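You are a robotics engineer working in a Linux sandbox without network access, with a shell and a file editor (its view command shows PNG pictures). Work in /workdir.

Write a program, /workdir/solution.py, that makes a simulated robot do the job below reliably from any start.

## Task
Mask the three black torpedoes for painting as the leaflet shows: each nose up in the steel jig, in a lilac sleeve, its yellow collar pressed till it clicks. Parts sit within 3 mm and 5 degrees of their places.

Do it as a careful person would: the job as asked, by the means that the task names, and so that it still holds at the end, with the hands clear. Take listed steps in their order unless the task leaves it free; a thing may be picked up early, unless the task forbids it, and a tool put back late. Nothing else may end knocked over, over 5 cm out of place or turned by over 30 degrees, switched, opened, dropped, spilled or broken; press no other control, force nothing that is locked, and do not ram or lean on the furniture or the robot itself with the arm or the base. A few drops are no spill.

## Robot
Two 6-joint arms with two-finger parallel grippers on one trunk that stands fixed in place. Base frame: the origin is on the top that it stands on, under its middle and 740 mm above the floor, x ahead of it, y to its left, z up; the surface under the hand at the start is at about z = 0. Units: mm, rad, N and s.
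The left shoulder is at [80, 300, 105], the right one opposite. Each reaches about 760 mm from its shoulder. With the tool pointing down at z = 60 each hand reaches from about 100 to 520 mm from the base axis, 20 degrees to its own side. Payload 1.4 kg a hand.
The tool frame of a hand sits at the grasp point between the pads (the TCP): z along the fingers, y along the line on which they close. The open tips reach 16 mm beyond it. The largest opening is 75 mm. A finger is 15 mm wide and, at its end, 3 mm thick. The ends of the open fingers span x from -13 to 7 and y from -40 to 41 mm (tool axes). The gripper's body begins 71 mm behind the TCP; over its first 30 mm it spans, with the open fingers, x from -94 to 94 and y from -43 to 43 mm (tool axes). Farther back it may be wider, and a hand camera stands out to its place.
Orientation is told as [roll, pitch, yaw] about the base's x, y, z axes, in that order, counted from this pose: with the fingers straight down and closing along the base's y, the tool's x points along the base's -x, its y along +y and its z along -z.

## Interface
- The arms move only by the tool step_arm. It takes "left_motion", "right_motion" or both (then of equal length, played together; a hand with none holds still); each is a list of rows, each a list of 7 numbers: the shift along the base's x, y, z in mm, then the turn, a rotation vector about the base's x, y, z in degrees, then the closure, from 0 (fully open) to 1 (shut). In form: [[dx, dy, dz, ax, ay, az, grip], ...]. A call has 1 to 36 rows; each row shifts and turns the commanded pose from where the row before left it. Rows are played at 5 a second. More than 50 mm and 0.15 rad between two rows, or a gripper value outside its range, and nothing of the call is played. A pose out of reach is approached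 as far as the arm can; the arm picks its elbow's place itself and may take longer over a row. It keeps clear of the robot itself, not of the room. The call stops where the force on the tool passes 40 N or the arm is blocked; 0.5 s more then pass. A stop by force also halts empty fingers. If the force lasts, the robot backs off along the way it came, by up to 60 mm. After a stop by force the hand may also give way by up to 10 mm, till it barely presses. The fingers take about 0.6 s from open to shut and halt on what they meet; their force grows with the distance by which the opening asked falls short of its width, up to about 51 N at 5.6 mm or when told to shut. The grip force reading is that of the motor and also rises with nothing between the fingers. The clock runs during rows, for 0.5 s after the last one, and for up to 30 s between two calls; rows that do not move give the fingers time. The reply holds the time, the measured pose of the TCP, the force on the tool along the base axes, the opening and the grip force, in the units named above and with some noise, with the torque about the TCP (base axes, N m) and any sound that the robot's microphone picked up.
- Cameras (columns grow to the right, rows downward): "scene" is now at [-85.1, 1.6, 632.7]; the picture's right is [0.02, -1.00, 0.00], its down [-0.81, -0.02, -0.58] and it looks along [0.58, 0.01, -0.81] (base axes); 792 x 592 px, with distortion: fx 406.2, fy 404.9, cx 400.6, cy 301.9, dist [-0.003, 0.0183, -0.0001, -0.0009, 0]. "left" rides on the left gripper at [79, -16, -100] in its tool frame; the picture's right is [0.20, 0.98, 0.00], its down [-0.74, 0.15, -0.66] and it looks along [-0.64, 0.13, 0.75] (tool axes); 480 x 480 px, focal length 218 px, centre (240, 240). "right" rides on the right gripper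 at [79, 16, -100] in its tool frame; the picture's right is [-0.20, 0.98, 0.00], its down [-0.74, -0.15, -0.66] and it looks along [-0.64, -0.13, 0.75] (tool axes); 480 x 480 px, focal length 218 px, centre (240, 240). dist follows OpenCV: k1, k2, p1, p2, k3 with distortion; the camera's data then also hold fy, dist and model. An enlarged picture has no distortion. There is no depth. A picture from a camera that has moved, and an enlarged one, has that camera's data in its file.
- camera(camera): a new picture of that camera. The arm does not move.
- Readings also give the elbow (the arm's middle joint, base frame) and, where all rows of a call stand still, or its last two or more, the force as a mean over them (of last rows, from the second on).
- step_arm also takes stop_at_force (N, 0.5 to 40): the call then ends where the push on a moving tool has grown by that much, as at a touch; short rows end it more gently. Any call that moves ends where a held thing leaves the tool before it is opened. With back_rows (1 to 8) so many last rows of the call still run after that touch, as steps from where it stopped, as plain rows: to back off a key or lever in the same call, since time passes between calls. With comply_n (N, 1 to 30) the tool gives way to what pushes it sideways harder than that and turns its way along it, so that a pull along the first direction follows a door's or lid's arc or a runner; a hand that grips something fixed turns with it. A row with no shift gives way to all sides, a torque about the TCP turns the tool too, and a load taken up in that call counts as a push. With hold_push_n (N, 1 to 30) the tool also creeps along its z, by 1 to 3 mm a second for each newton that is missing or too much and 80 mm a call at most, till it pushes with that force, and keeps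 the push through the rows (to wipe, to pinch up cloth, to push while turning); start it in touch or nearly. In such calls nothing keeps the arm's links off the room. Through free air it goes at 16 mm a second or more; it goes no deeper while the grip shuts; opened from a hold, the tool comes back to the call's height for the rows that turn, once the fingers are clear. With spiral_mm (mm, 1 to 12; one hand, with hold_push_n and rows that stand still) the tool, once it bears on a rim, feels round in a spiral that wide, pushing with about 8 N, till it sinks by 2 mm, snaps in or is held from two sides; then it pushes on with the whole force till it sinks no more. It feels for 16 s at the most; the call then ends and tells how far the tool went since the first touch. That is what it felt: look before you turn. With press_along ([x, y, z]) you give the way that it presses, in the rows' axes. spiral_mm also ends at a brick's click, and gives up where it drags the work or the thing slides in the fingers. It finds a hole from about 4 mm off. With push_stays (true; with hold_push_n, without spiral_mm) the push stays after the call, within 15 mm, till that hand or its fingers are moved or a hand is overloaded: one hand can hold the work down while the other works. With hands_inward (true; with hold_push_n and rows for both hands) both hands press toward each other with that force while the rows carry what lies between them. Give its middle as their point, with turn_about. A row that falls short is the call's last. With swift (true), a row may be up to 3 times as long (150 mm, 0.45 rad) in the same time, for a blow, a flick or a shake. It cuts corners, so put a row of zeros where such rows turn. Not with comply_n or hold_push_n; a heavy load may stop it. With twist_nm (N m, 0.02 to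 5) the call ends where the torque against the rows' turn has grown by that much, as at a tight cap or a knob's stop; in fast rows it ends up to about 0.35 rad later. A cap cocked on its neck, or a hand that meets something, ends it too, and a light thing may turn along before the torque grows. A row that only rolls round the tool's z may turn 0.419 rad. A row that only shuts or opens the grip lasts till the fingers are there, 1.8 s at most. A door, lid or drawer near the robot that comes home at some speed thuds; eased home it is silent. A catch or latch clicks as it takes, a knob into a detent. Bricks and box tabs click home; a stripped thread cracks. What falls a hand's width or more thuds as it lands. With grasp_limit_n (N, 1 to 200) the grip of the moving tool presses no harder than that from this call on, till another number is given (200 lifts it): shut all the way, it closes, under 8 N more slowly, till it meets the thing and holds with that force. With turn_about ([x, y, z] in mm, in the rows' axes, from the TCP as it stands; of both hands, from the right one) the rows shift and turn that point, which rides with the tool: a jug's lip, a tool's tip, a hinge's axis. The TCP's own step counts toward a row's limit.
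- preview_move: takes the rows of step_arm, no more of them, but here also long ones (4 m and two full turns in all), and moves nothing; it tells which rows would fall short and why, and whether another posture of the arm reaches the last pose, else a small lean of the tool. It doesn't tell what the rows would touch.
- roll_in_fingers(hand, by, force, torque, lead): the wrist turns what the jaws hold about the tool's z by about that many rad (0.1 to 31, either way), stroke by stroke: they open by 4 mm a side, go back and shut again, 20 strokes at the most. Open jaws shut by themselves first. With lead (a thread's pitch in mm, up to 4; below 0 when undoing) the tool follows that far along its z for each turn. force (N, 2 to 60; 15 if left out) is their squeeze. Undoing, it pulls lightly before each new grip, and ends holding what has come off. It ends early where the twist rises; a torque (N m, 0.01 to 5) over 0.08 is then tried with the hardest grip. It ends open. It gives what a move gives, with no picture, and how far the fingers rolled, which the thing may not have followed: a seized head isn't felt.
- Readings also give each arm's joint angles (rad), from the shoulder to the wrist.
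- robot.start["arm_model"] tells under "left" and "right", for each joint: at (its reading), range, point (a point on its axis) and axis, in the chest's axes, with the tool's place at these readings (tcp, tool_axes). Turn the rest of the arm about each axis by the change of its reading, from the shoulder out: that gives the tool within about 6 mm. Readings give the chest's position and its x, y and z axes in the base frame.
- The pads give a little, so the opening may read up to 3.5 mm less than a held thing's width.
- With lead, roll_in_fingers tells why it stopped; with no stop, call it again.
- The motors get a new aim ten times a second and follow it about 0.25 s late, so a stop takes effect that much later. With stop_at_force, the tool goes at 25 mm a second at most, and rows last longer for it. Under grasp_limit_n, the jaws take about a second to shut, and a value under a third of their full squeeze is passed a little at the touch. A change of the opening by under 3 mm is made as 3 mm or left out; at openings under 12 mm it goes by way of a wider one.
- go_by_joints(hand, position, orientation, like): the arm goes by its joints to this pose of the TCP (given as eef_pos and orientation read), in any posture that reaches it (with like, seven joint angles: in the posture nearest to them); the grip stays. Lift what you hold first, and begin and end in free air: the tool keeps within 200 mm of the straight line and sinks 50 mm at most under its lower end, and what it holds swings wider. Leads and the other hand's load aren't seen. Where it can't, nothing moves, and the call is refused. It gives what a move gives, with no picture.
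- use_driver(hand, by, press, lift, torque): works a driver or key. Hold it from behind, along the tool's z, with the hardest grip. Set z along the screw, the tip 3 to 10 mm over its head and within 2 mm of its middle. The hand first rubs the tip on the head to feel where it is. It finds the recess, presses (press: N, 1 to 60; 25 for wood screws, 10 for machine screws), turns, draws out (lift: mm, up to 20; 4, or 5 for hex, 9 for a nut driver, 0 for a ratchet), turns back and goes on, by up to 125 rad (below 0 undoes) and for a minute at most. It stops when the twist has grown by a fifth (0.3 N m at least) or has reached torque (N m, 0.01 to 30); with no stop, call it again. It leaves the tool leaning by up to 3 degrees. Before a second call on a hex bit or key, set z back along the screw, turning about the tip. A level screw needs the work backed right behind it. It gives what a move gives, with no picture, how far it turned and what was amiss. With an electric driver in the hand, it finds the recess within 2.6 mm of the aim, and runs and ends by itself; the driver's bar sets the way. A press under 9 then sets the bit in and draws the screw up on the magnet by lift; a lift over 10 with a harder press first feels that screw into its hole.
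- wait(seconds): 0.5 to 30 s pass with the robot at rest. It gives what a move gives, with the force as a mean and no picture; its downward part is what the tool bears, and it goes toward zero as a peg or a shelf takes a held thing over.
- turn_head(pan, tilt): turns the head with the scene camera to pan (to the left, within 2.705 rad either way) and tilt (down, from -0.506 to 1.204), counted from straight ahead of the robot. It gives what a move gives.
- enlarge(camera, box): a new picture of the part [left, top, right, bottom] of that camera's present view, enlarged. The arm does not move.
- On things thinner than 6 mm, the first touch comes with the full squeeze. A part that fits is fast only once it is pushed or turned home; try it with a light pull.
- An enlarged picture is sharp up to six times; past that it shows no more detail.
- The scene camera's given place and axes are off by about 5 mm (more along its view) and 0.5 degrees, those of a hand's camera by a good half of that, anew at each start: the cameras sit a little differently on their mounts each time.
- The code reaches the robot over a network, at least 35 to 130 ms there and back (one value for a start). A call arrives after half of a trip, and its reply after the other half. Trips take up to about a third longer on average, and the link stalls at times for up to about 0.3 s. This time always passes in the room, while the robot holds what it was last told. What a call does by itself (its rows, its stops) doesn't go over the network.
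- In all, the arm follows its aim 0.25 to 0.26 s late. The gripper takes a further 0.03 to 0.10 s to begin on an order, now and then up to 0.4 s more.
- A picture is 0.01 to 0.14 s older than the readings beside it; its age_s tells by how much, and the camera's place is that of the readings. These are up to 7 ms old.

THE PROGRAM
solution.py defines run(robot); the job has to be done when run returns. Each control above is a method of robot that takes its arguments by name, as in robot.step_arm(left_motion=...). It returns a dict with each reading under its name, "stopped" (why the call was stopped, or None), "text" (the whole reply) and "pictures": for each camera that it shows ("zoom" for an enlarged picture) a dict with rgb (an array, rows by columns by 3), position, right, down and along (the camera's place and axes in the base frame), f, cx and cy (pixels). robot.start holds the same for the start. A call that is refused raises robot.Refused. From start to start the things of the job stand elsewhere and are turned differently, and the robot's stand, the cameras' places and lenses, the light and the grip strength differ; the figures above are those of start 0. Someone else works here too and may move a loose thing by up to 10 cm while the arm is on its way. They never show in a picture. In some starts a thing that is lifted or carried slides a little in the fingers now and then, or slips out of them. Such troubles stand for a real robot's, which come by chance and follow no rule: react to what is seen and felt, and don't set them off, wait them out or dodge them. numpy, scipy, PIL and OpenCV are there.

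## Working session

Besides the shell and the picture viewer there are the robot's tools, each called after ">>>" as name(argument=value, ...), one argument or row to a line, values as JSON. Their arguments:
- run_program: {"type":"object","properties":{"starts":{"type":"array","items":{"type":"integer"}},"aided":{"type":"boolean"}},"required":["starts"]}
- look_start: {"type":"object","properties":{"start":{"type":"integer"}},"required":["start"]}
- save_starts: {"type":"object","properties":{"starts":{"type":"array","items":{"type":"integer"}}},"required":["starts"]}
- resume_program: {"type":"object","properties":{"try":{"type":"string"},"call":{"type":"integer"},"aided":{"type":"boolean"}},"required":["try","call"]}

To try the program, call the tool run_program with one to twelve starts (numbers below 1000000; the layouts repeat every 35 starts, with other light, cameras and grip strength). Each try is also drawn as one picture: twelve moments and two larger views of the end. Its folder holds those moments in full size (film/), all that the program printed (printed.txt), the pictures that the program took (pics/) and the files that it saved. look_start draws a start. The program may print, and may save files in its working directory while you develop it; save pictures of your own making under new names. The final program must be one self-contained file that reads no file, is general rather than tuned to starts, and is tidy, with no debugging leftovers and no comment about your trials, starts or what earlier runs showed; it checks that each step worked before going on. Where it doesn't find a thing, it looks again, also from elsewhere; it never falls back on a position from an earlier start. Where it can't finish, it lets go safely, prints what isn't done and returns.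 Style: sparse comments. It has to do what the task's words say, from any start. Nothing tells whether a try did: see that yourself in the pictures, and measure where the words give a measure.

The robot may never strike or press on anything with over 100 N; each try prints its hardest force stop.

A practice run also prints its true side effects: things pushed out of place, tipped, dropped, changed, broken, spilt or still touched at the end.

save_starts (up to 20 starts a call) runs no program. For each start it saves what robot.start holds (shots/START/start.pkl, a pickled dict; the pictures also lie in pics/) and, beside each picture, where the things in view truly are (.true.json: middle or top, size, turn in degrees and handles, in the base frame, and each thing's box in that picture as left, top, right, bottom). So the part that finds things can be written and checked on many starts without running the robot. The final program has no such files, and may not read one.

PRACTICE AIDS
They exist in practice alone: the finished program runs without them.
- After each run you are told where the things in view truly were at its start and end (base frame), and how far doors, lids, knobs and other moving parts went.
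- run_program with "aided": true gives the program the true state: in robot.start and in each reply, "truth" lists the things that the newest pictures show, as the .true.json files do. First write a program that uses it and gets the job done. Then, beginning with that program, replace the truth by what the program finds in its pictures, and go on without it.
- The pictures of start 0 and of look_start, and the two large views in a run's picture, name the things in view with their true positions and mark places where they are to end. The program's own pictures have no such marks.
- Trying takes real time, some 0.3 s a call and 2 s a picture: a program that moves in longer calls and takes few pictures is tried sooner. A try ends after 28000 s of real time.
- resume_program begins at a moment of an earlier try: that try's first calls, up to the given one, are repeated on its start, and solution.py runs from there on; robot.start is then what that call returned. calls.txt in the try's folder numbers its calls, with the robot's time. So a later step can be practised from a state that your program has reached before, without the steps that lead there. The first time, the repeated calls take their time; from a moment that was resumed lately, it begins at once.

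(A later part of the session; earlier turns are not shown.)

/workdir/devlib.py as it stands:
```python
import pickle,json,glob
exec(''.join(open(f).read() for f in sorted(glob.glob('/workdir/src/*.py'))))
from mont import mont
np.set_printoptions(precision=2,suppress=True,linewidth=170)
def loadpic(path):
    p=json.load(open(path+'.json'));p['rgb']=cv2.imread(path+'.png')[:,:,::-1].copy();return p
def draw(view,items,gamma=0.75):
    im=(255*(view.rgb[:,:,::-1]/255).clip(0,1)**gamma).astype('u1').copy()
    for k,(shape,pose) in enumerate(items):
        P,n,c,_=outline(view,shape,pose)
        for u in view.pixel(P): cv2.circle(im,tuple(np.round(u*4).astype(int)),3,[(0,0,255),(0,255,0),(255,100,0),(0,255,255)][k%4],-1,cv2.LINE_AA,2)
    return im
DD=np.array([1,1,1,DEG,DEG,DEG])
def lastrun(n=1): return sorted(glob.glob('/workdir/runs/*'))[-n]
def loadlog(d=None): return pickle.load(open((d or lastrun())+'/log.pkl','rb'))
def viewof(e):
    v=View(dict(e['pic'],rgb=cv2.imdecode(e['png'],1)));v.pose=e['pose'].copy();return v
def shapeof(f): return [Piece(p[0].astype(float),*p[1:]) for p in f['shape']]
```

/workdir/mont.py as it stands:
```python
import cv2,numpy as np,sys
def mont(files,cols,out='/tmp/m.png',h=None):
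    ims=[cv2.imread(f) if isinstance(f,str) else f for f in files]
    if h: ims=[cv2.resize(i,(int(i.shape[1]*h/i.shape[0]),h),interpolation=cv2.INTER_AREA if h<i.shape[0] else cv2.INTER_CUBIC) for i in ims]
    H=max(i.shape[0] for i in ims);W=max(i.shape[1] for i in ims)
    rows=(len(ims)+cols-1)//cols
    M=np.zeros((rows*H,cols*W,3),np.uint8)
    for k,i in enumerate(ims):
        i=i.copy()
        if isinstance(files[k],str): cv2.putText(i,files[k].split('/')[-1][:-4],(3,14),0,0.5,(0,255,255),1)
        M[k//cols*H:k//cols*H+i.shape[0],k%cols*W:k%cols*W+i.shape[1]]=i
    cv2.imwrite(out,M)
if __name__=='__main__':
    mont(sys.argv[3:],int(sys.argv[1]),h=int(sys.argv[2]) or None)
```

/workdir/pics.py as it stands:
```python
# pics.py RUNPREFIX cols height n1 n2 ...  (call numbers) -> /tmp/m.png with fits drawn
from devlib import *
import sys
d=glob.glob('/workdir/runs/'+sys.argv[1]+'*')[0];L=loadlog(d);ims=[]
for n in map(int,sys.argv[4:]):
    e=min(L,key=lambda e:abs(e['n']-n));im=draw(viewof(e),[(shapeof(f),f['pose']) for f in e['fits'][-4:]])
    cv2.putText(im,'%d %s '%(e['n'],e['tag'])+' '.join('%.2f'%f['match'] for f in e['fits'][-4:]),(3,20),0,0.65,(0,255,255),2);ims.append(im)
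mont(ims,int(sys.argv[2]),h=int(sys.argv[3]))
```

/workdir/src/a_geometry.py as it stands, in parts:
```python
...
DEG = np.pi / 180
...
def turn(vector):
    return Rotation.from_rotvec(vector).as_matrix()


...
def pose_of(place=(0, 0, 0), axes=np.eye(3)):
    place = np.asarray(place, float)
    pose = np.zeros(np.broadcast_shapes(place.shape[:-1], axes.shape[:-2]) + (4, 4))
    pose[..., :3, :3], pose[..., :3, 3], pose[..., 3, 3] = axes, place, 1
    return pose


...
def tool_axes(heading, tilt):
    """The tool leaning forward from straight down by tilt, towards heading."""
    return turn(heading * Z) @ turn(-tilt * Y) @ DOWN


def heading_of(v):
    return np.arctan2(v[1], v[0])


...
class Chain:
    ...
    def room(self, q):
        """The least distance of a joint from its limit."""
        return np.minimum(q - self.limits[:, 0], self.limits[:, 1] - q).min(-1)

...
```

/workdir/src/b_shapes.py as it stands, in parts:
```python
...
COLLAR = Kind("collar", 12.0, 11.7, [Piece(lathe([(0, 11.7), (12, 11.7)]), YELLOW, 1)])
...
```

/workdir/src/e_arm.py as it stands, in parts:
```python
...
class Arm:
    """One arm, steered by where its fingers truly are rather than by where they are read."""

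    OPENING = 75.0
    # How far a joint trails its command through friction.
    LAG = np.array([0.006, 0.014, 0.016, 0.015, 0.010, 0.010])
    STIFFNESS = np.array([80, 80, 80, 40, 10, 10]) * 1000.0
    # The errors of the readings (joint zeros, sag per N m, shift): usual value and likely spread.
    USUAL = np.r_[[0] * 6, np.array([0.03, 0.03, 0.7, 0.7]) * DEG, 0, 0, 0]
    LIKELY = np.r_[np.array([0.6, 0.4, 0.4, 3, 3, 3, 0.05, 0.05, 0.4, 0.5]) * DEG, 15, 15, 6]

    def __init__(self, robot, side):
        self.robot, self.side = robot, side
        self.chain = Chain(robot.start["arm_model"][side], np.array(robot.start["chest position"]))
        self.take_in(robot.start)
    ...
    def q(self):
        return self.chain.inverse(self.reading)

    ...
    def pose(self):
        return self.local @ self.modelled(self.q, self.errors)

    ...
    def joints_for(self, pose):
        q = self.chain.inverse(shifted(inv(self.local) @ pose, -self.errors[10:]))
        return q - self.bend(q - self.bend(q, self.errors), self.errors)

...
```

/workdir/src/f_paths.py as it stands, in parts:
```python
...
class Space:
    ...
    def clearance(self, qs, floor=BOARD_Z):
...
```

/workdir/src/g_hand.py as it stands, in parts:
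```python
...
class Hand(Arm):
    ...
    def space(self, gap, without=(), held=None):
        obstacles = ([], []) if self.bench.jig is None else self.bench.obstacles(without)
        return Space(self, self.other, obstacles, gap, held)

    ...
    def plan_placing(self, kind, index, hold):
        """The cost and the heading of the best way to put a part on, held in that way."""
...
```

```bash
cd /workdir && sed -i 's/np.array(\[80, 80, 80, 40, 10, 10\])/np.array([80, 80, 80, 10, 10, 10])/' src/e_arm.py && cat >> devlib.py <<'EOF'
class Upk(pickle.Unpickler):
    def persistent_load(s,n): return None if n=='spy' else globals()[n]
def loadstate(run,n=None):
    d=glob.glob('/workdir/runs/'+run)[0]+'/state/'
    if n is None: n=max(int(f.split('/')[-1][:-4]) for f in glob.glob(d+'*'))
    return Upk(open(d+'%d.pkl'%n,'rb')).load()[1]
EOF
cat > /tmp/t.py <<'EOF'
import sys;sys.path.insert(0,'/workdir')
from devlib import *
job=loadstate('011_start10');part=job.bench.loose[0]
for h in job.hands:
    print(h.side,h.chain.limits.T/DEG,h.chain.points)
    sp=h.space(45,without=[part]);ahead=heading_of(part.middle-h.chain.base)
    for tilt in (-30,-15,0,8,15,24,36,45,55,65):
        hold=pose_of([-3,0,19.5],tool_axes(0,tilt*DEG));o=[]
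        for aside in (-120,-90,-45,0,45,90,120):
            at=part.pose@pose_of(axes=turn((ahead+aside*DEG)*Z))@hold;q=h.joints_for(at)
            o.append('%5.2f/%3.0f'%(h.chain.room(q),sp.clearance(q[None],-15)[0]))
        print('%3d place %5.1f'%(tilt,h.plan_placing(COLLAR,0,hold)[0]),*o)
EOF
python3 /tmp/t.py; python3 pics.py 011_start33 1 700 239;cp /tmp/m.png /tmp/a.png;python3 pics.py 011_start10 1 700 358;cp /tmp/m.png /tmp/b.png; python3 mont.py 2 650 /tmp/a.png /tmp/b.png
```

```text
left [[-173.  -88.  -88.  -88.  -88. -118.]
 [ 148.  118.   85.   88.   88.  118.]] [[ 60.2  300.1   64.1 ]
 [ 80.2  300.1  105.  ]
 [ 80.22 300.1  369.01]
 [325.23 300.1  429.05]
 [399.25 300.1  429.02]
 [399.25 300.1  429.02]]
-30 place   inf  0.15/-21 -0.47/-35 -0.47/  1 -0.48/  5 -0.47/ 45 -0.47/ 43  0.15/ 18
-15 place   inf  0.10/-31 -0.47/-12 -0.47/  4 -0.47/ 26 -0.47/ 26 -0.47/ 45  0.11/-14
  0 place   inf  0.04/-16 -0.47/ 11 -0.47/  9 -0.47/ 25 -0.47/ 29 -0.47/ 15  0.04/-46
  8 place   inf -0.47/ -3 -0.47/ 22 -0.47/  3 -0.47/  9 -0.47/ 16 -0.47/ -2 -0.47/ -2
 15 place   inf -0.47/ 36 -0.47/ 31  0.30/-23  0.42/-32  0.30/ -2 -0.47/-15 -0.47/ -2
 24 place   inf -0.47/ 34 -0.47/ 34  0.56/ -9  0.77/-22  0.56/ -2 -0.47/-30 -0.47/-17
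 36 place   inf -0.47/ 28 -0.47/ 44  0.86/ 12  1.17/ -5  0.86/ -1 -0.47/-35 -0.47/-39
 45 place   inf -0.57/ 30 -0.47/ 40  0.93/ 28  1.27/  9  0.93/ -0 -0.47/-46 -0.57/-44
 55 place   1.7 -0.72/ 42 -0.47/ 30  0.79/ 16  1.06/ 16  0.79/  5 -0.47/-43 -0.72/-33
 65 place   6.5 -0.88/ 53 -0.47/ 29  0.65/ -7  0.89/ -7  0.66/ -7 -0.47/-32 -0.88/-19
right [[-148.  -88.  -88.  -88.  -88. -118.]
 [ 173.  118.   85.   88.   88.  118.]] [[  60.2  -299.9    64.1 ]
 [  80.16 -299.9   105.  ]
 [  80.23 -299.9   369.08]
 [ 325.2  -299.9   429.04]
 [ 399.19 -299.9   429.05]
 [ 399.19 -299.9   429.05]]
-30 place   inf  0.39/-11  0.37/  5  0.24/-25  0.19/  2  0.26/  4  0.40/ 11  0.32/-12
-15 place   inf  0.41/-16  0.41/  6  0.36/  5  0.34/-13  0.37/  3  0.42/  5  0.37/-17
  0 place   inf  0.30/-16  0.42/  1  0.47/ 18  0.48/-38  0.46/ -9  0.41/  1  0.18/-14
  8 place   inf  0.13/-14  0.41/  1  0.51/ 11  0.52/-52  0.49/-11  0.38/  0  0.01/-13
 15 place   inf -0.02/-11  0.39/  1  0.46/  3  0.44/-59  0.47/-11  0.35/  1 -0.13/-10
 24 place   0.5 -0.20/ -8  0.32/  1  0.39/ -7  0.35/-52  0.41/-13  0.20/  2 -0.29/ -6
 36 place   0.0 -0.42/ -0  0.03/  1  0.32/-18  0.23/-45  0.36/-16 -0.07/  2 -0.48/  1
 45 place   0.0 -0.56/  8 -0.19/  3  0.28/-23  0.16/-56  0.34/-21 -0.27/  4 -0.60/  8
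 55 place   0.0 -0.71/ 16 -0.43/  6  0.26/-25 -0.16/-55  0.20/-23 -0.47/  7 -0.72/ -6
 65 place   0.0 -0.84/ -7 -0.65/ -7 -0.11/-23 -0.39/-62 -0.22/-23 -0.66/ -7 -0.83/-16
```

View /tmp/m.png

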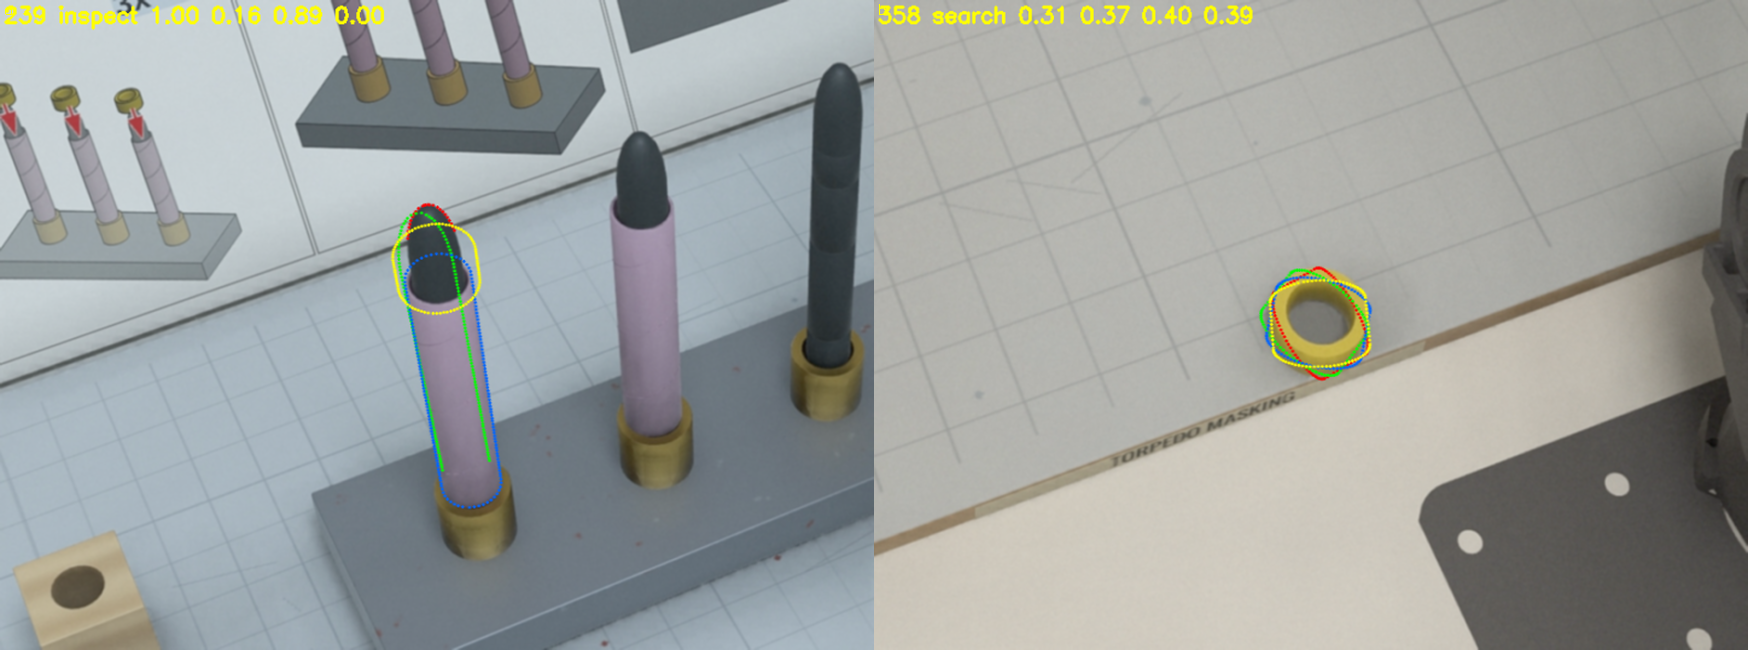

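```bash
cd /workdir && grep -n STIFFNESS src/e_arm.py | head -1 && python3 - <<'EOF'
from devlib import *
ims=[]
for s in (33,1):
    L=loadlog(f'runs/011_start{s}');e=[e for e in L if e['tag']=='survey'][0];ims.append(draw(viewof(e),[]))
mont(ims,2,h=600)
EOF
```

```text
9:    STIFFNESS = np.array([80, 80, 80, 10, 10, 10]) * 1000.0
```

View /tmp/m.png

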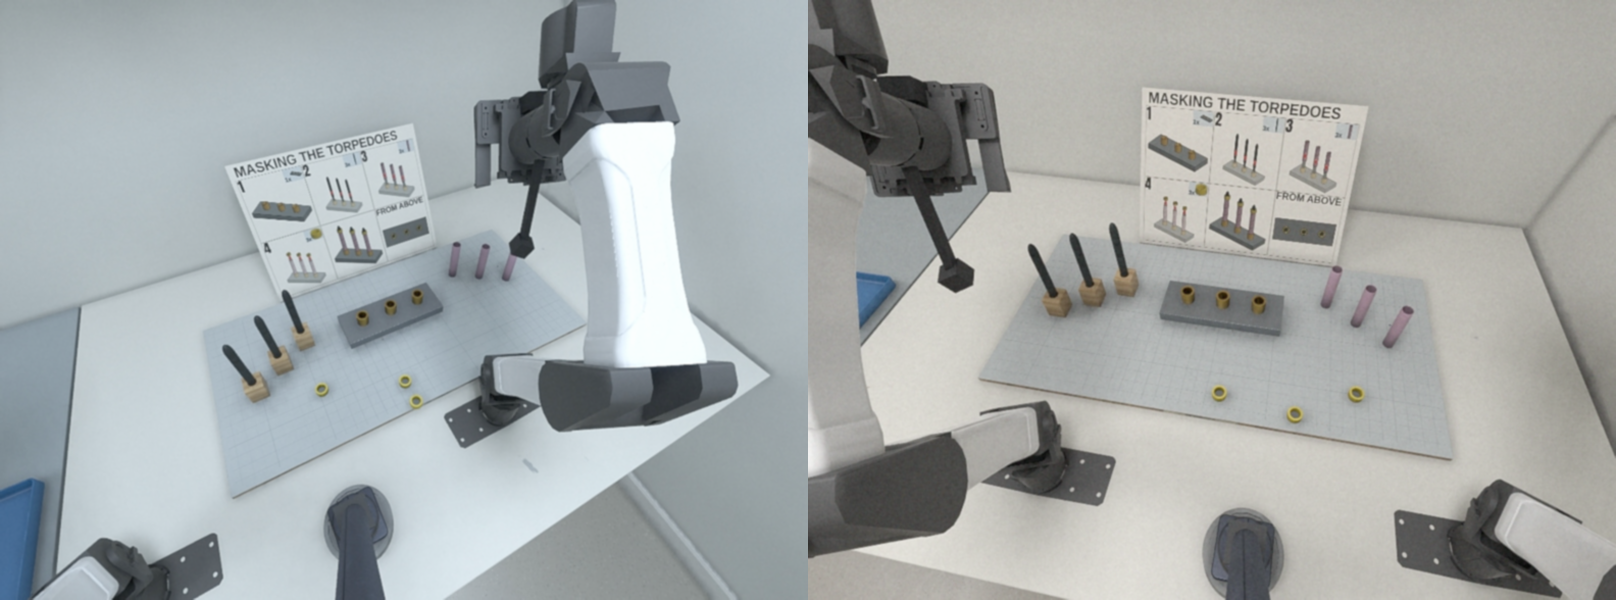

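```bash
cd /workdir && wc -l src/*.py dev.py devlib.py && cat build.sh
```

```text
  173 src/a_geometry.py
   61 src/b_shapes.py
  165 src/c_sight.py
  266 src/d_bench.py
  156 src/e_arm.py
  114 src/f_paths.py
  187 src/g_hand.py
  110 src/h_fitting.py
   95 src/i_job.py
  108 dev.py
   24 devlib.py
 1459 total
#!/bin/bash
cd /workdir; if [ "$1" = final ]; then cat src/*.py > solution.py; else cat src/*.py dev.py $@ > solution.py; fi; python3 -m py_compile solution.py
```

```bash
cd /workdir && cat src/a_geometry.py src/b_shapes.py src/c_sight.py
```

```text
"""Masks three torpedoes: each into the jig, then a sleeve over it, then a collar pressed on.

Lengths are mm. Poses are 4 x 4 matrices; a part's origin is the middle of its foot, z its axis.
"""
import itertools
import re
from collections import namedtuple

import cv2
import numpy as np
from scipy.optimize import least_squares
from scipy.spatial.transform import Rotation

X, Y, Z = np.eye(3)
DEG = np.pi / 180
DOWN = np.diag([-1.0, 1.0, -1.0])
inv, norm = np.linalg.inv, np.linalg.norm


class Trouble(Exception):
    """A step did not work."""


# ---------------------------------------------------------------- geometry

def unit(v):
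    return v / np.maximum(norm(v, axis=-1, keepdims=True), 1e-9)


def turn(vector):
    return Rotation.from_rotvec(vector).as_matrix()


def turn_of(matrix):
    return Rotation.from_matrix(matrix).as_rotvec()


def turn_between(a, b):
    across = np.cross(a, b)
    return turn(unit(across) * np.arctan2(norm(across), a @ b))


def pose_of(place=(0, 0, 0), axes=np.eye(3)):
    place = np.asarray(place, float)
    pose = np.zeros(np.broadcast_shapes(place.shape[:-1], axes.shape[:-2]) + (4, 4))
    pose[..., :3, :3], pose[..., :3, 3], pose[..., 3, 3] = axes, place, 1
    return pose


def carry(pose, points):
    return np.asarray(points, float) @ pose[:3, :3].T + pose[:3, 3]


def shifted(pose, by):
    return pose_of(by) @ pose


def twist(x, pivot):
    """The motion that shifts the pivot by x[:3] and turns about it by x[3:]."""
    axes = turn(x[3:])
    return pose_of(pivot + x[:3] - axes @ pivot, axes)


def difference(a, b):
    """Shift and turn that lead from pose b to pose a."""
    spin = turn_of(a[..., :3, :3] @ np.swapaxes(b[..., :3, :3], -1, -2))
    return np.concatenate([a[..., :3, 3] - b[..., :3, 3], spin], -1)


def between(a, b, step):
    """Poses on the straight way from a to b, without a."""
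    d = difference(b, a)
    count = max(1, int(np.ceil(max(norm(d[:3]), 280 * norm(d[3:])) / step)))
    share = np.arange(1, count + 1)[:, None] / count
    return pose_of(a[:3, 3] + share * d[:3], turn(share * d[3:]) @ a[:3, :3])


def tool_axes(heading, tilt):
    """The tool leaning forward from straight down by tilt, towards heading."""
    return turn(heading * Z) @ turn(-tilt * Y) @ DOWN


def heading_of(v):
    return np.arctan2(v[1], v[0])


def wrap(angle):
    return (angle + np.pi) % (2 * np.pi) - np.pi


def spread_of(shift, degrees, axes=np.eye(3)):
    """Square root of a pose's covariance, from deviations along and about the given axes."""
    sizes = np.r_[np.broadcast_to(shift, 3), np.broadcast_to(degrees, 3) * DEG]
    return np.kron(np.eye(2), axes) * sizes


class Chain:
    """An arm's kinematics. Angles count from the upper arm upright and the tool level ahead."""

    JOINTS = [0, 1, 3, 4, 5, 6]
    ZERO = np.array([0, 0, np.pi / 2, 0, np.pi / 2, 0])
    AXES = np.array([Z, Y, Y, Y, Z, X])

    def __init__(self, model, chest):
        points = np.array(model["point"])[self.JOINTS] + chest
        axes = unit(np.array(model["axis"])[self.JOINTS])
        motion = np.eye(4)
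        for j, angle in enumerate(self.ZERO - np.array(model["at"])[self.JOINTS]):
            step = twist(np.r_[0, 0, 0, axes[j] * angle], points[j])
            points[j], axes[j] = carry(motion, points[j]), motion[:3, :3] @ axes[j]
            motion = motion @ step
        signs = np.sign(np.sum(axes * self.AXES, 1))[:, None]
        self.limits = np.sort((np.array(model["range"])[self.JOINTS] - self.ZERO[:, None]) * signs)
        tcp = carry(motion, np.add(model["tcp"], chest))
        points[4:] = points[4, 0], 0, points[5, 2]
        points[:, 1] = tcp[1] = points[0, 1]
        self.points, self.base = points, points[0]
        self.tool = pose_of(tcp, tool_axes(0, np.pi / 2))

    def links(self, q):
        """How each link has moved from its place at zero angles."""
        motion, motions = np.eye(4), []
        for j, point in enumerate(self.points):
            axes = turn(q[..., j, None] * self.AXES[j])
            motion = motion @ pose_of(point - axes @ point, axes)
            motions.append(motion)
        return motions

    def forward(self, q):
        return self.links(q)[-1] @ self.tool

    def inverse(self, pose):
        """Joint angles; beyond the arm's length the elbow comes out past its limit."""
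        axes = pose[..., :3, :3] @ self.tool[:3, :3].T
        wrist = pose[..., :3, 3] + axes @ (self.points[4] - self.tool[:3, 3]) - self.base
        yaw = np.arctan2(wrist[..., 1], wrist[..., 0])
        rest = turn(-yaw[..., None] * Z) @ axes
        pitch = np.arctan2(-rest[..., 2, 0], rest[..., 0, 0])
        neck, upper, fore, last = np.diff(self.points[:5], axis=0) @ [1, 0, 1j]
        span = (norm(wrist[..., :2], axis=-1) + 1j * wrist[..., 2]
                - neck - last * np.exp(-1j * pitch))
        cosine = (abs(span) ** 2 - abs(upper) ** 2 - abs(fore) ** 2) / (2 * abs(upper * fore))
        elbow = np.arccos(np.clip(cosine, -1, 1)) + np.angle(fore / upper)
        shoulder = np.angle((upper + fore * np.exp(-1j * elbow)) / span)
        return np.stack([yaw, shoulder, np.where(cosine < 0.9, elbow, -2.0),
                         pitch - shoulder - elbow, np.arcsin(np.clip(rest[..., 1, 0], -1, 1)),
                         np.arctan2(-rest[..., 1, 2], rest[..., 1, 1])], -1)

    def room(self, q):
        """The least distance of a joint from its limit."""
        return np.minimum(q - self.limits[:, 0], self.limits[:, 1] - q).min(-1)

    def jacobian(self, q, point):
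        columns = []
        for motion, origin, axis in zip(self.links(q), self.points, self.AXES):
            axis = motion[:3, :3] @ axis
            columns.append(np.r_[np.cross(axis, point - carry(motion, origin)), axis])
        return np.array(columns).T

    def weight(self, q):
        """Rough torque of the arm's own weight on each joint, in N m."""
        p = self.points
        centres = [p[0], (p[1] + p[2]) / 2, (p[2] + p[3]) / 2, p[4] + 40 * Z, p[4] + 35 * X,
                   p[4] + 70 * X]
        load, moment, torques = 0, 0, []
        for j, motion in reversed(list(enumerate(self.links(q)))):
            newtons = (0, 13, 10, 4.5, 4, 7)[j]
            load, moment = load + newtons, moment + newtons * (motion @ np.r_[centres[j], 1])
            lever = (moment - load * (motion @ np.r_[p[j], 1]))[..., :3]
            torques.append(np.sum(np.cross(lever, -Z) * (motion[..., :3, :3] @ self.AXES[j]), -1))
        return np.stack(torques[::-1], -1) / 1000


# ---------------------------------------------------------------- shapes

# A convex piece of a shape: its corners, what tells it from its ground, the spacing of its
# outline's samples and the spans of height in which that outline counts.
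Piece = namedtuple("Piece", "points colour spacing spans", defaults=[((-np.inf, np.inf),)])
Kind = namedtuple("Kind", "name length radius shape")
DARK, YELLOW, LILAC = range(3)


def lathe(profile, x=0.0, y=0.0):
    angles = np.arange(72) * 5 * DEG
    return np.array([[x + r * np.cos(a), y + r * np.sin(a), z] for z, r in profile for a in angles])


def box(*spans):
    return np.array(list(itertools.product(*spans)), float)


BOARD_Z = 10.0
JIG_TOP, SOCKET_TOP, SOCKET_FLOOR = 20.0, 44.6, 6.0
# The jig's top, the board and the table: height, middle and half size in the jig's frame.
LEVELS = [(JIG_TOP, (0, 0), (40, 110)), (0, (-30, 0), (180, 380)), (-BOARD_Z, (0, 0), (np.inf,) * 2)]
STANDS = {"torpedo": (18, 18, 46), "sleeve": (7, 7, 25)}
SOCKETS = (-65.0, 0.0, 65.0)
JIG = ([Piece(box((-40, 40), (-110, 110), (0, JIG_TOP)), DARK, 5)]
       + [Piece(lathe([(JIG_TOP, 12.25), (SOCKET_TOP, 12.25)], y=y), YELLOW, 2, [(28, 50)])
          for y in SOCKETS]
       + [Piece(lathe([(SOCKET_TOP, 8.7)], y=y), DARK, 2.5) for y in SOCKETS])
TORPEDO = Kind("torpedo", 168.0, 7.5, [Piece(
    lathe([(0, 7.5), (146, 7.5), (150, 7.35), (154, 6.95), (158, 6.25), (162, 5.1), (165, 3.5),
           (167, 1.6), (167.8, 0.2)]), DARK, 1.5, [(-1, 6), (42, 170)])])
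SLEEVE = Kind("sleeve", 98.0, 9.5, [Piece(lathe([(0, 9.5), (98, 9.5)]), LILAC, 1.5)])
COLLAR = Kind("collar", 12.0, 11.7, [Piece(lathe([(0, 11.7), (12, 11.7)]), YELLOW, 1)])
# Where a sleeve's and a collar's foot belong, counted from the torpedo's tail.
SLEEVE_SEAT = SOCKET_TOP - SOCKET_FLOOR
COLLAR_SEAT = SLEEVE_SEAT + SLEEVE.length
FINGERTIP = np.array([6.0, 0.0, 15.5])


def fingers(gap):
    """The two fingertips in the tool's frame."""
    tip = [(7, 0, 14), (7, 2.7, 14), (-4.6, 0, 14), (-4.6, 2.7, 14)]
    knee = [(6.8, 0, -13.2), (6.8, 7.7, -13.2), (-27, 0, -13.2), (-27, 2, -13.2)]
    root = [(6.6, 0, -42), (6.6, 20, -42), (-55, 0, -42), (-55, 2, -42)]
    return [Piece((np.array(corners) + gap / 2 * Y) * [1, side, 1], DARK, 0.7, [span])
            for side in (1, -1)
            for corners, span in ((tip + knee, (-13, 15)), (knee + root, (-32, -13.4)))]


def squeezed(kind, gap):
    """A part's shape between the fingers, which close along its y."""
    scale = [1, 1 if kind is TORPEDO else min(1, (gap + 0.6) / 2 / kind.radius), 1]
    return [piece._replace(points=piece.points * scale) for piece in kind.shape]


def section(shape, low, high):
    """The shape with only the outline between two heights."""
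    return [piece._replace(spans=[(max(a, low), min(b, high)) for a, b in piece.spans])
            for piece in shape]


# ---------------------------------------------------------------- sight

Fit = namedtuple("Fit", "pose spread match seen")


class View:
    """A picture without distortion, and the pose of its camera."""

    def __init__(self, picture, correction=np.eye(4)):
        axes = np.array([picture["right"], picture["down"], picture["along"]]).T
        self.pose = correction @ pose_of(picture["position"], turn(turn_of(axes)))
        self.f, self.centre = picture["f"], np.array([picture["cx"], picture["cy"]]) - 0.5
        self.size = np.array(picture["rgb"].shape[1::-1])
        self.rgb = cv2.GaussianBlur(np.asarray(picture["rgb"], np.float32), (0, 0), 0.8)
        red, green, blue = cv2.split(np.log(self.rgb + 10))
        # Darkness, yellowness and lilacness, each scaled so that 1 is a clear difference.
        self.colours = cv2.merge([-(red + green + blue) / 0.9, (red + green - 2 * blue) / 0.7,
                                  (red + blue - 2 * green) / 0.24])

    @property
    def place(self):
        return self.pose[:3, 3]

    def depth(self, points):
        return (points - self.place) @ self.pose[:3, 2]

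    def pixel(self, points):
        local = (points - self.place) @ self.pose[:3, :3]
        return self.centre + self.f * local[..., :2] / np.maximum(local[..., 2:], 1)

    def ray(self, pixels):
        flat = (np.asarray(pixels, float) - self.centre) / self.f
        return unit(flat @ self.pose[:3, :2].T + self.pose[:3, 2])

    def at_height(self, pixels, z):
        ray = self.ray(pixels)
        return self.place + ray * (z - self.place[2]) / np.minimum(ray[..., 2:], -1e-3)

    def shows(self, points, border=3):
        pixels = self.pixel(points)
        return ((pixels > border) & (pixels < self.size - 1 - border)).all(-1)


def sample(image, pixels):
    pixels = pixels.astype(np.float32)
    return cv2.remap(image, pixels[..., 0], pixels[..., 1], cv2.INTER_LINEAR,
                     borderMode=cv2.BORDER_REPLICATE)


def outline(view, shape, pose):
    """Points of the outline in view, their outward normals and colours, and their share of all."""
    points, tangents, colours = [], [], []
    eye = carry(inv(pose), view.place)
    for piece in shape:
        rays = piece.points - eye
        rays = rays @ turn_between(Z, unit(unit(rays).mean(0)))
        flat = 1000 * rays[:, :2] / np.maximum(rays[:, 2:], 1)
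        hull = cv2.convexHull(flat.astype(np.float32), returnPoints=False).ravel()
        loop = piece.points[np.r_[hull, hull[0]]]
        sides = np.diff(loop, axis=0)
        ends = np.r_[0, np.cumsum(norm(sides, axis=1))]
        marks = np.arange(piece.spacing / 2, ends[-1], piece.spacing)
        index = np.searchsorted(ends, marks) - 1
        along = unit(sides[index])
        found = loop[index] + along * (marks - ends[index])[:, None]
        keep = np.any([(found[:, 2] >= a) & (found[:, 2] <= b) for a, b in piece.spans], 0)
        points.append(found[keep])
        tangents.append(along[keep])
        colours.append(np.full(keep.sum(), piece.colour))
    points = carry(pose, np.vstack(points))
    along = unit(view.pixel(points + 0.1 * np.vstack(tangents) @ pose[:3, :3].T)
                 - view.pixel(points))
    keep = view.shows(points)
    return (points[keep], (along[:, ::-1] * [1, -1])[keep], np.concatenate(colours)[keep],
            keep.sum() / max(len(keep), 1))


def contrast(view, pixels, normals, colours, width):
    """How much more of their colour lies inside than outside; pixels is points by tries by 2."""
    step = width * normals[:, None]
    both = sample(view.colours, pixels - step) - sample(view.colours, pixels + step)
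    return both[np.arange(len(colours)), :, colours]


def nearest_edges(view, pixels, normals, colours, reach):
    """Distance along each normal to the best edge within reach, and whether there is one."""
    steps = np.arange(-reach - 1, reach + 1.1, 0.5)
    line = pixels[:, None] + steps[:, None] * normals[:, None]
    rgb = sample(view.rgb, line)
    slope = norm(rgb[:, 2:] - rgb[:, :-2], axis=2)
    right = np.clip(contrast(view, line[:, 2:-2], normals, colours, 2), 0, 1)
    peak = (slope[:, 1:-1] >= slope[:, :-2]) & (slope[:, 1:-1] >= slope[:, 2:]) & (right > 0.35)
    merit = peak * right * np.sqrt(slope[:, 1:-1]) / (1 + (steps[2:-2] / reach) ** 2)
    rows, best = np.arange(len(pixels)), merit.argmax(1)
    a, b, c = (slope[rows, best + k] for k in range(3))
    return steps[best + 2] + 0.25 * (a - c) / np.minimum(a - 2 * b + c, -1e-6), peak[rows, best]


def fit(view, shape, pose, spread, pivot=None, slack=0.0):
    """Moves a pose, within its spread about the pivot, till the outline lies on the picture's edges.

    The camera may itself be off by about slack mm. The result has the narrowed spread, the share
    of the outline in view that lies on an edge (match) and the share that is in view (seen).
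    """
    pivot = pose[:3, 3] if pivot is None else pivot
    count = spread.shape[1]
    state, width = np.zeros(count + 3), 2.0
    for stage in range(7):
        x = spread @ state[:count]
        points, normals, colours, seen = outline(view, shape, twist(x, pivot) @ pose)
        if len(points) < 12:
            return Fit(pose, spread, 0.0, 0.0)
        pixels = view.pixel(points)
        scale = view.f / np.median(view.depth(points))
        moves = spread[:3].T + np.cross(spread[3:].T, (points - pivot - x[:3])[:, None])
        flow = np.concatenate([(view.pixel(points[:, None] + 1e-3 * moves) - pixels[:, None]) * 1e3,
                               np.tile(slack * scale * np.eye(2), (len(points), 1, 1)),
                               max(0.25, 0.1 * scale) * normals[:, None]], 1)
        pixels = pixels + state[count:] @ flow[:, count:]
        slopes = np.einsum("nkd,nd->nk", flow, normals)
        if stage == 0:
            state, width = coarse_state(view, pixels, normals, colours, flow, scale)
            continue
        reach = max(2.0, 0.4 * scale, width * (3, 2, 1, 0.5, 0, 0)[stage - 1])
        gaps, found = nearest_edges(view, pixels, normals, colours, round(reach))
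        gaps, change = np.where(found, gaps, 0), np.zeros_like(state)
        noise = max(reach / 3, 0.03 * scale * np.sqrt(len(points)))
        for _ in range(6):
            weights = found / (1 + ((gaps - slopes @ change) / (reach / 4)) ** 2) / noise ** 2
            information = slopes.T * weights @ slopes + np.eye(count + 3)
            change = np.linalg.solve(information, slopes.T @ (weights * gaps) - state)
        state = state + change
    match = np.mean(found & (abs(gaps - slopes @ change) < max(1.0, 0.25 * scale)))
    narrowed = spread @ np.linalg.cholesky(inv(information)[:count, :count])
    return Fit(twist(spread @ state[:count], pivot) @ pose, narrowed, match, seen)


def coarse_state(view, pixels, normals, colours, flow, scale):
    """Searches a grid over the two ways in which the outline is least certain."""
    sizes, ways = np.linalg.eigh(np.einsum("nkd,nld->kl", flow, flow) / len(flow))
    sizes, ways = np.sqrt(np.maximum(sizes[-2:], 1e-6)), ways[:, -2:]
    width = max(2.0, 0.8 * scale, sizes[1] / 9)
    ticks = [np.arange(-n, n + 1) * width / size
             for size, n in zip(sizes, (3.2 * sizes / width).astype(int))]
    states = np.array(list(itertools.product(*ticks))) @ ways.T
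    merit = np.clip(contrast(view, pixels[:, None] + states @ flow, normals, colours, width), -1, 1)
    return states[np.argmax(merit.mean(0) - 0.004 * np.sum(states ** 2, 1))], width


def snap(robot, camera, lens, points):
    """A new picture without distortion, enlarged around the points if there are any."""
    low, high = np.zeros(2), lens.size.astype(float)
    if points is not None:
        pixels = np.clip(lens.pixel(np.asarray(points)), low, high)
        size = lens.size * max(1 / 6, (np.ptp(pixels, axis=0) / lens.size).max())
        low = np.clip((pixels.min(0) + pixels.max(0) - size) / 2, 0, high - size)
        high = low + size
    corners = [int(round(v)) for v in (*low, *high)]
    return robot.enlarge(camera=camera, box=corners)["pictures"]["zoom"]


def around(points, margin):
    return (np.reshape(points, (-1, 1, 3)) + margin * np.vstack([np.eye(3), -np.eye(3)])).reshape(-1, 3)
```

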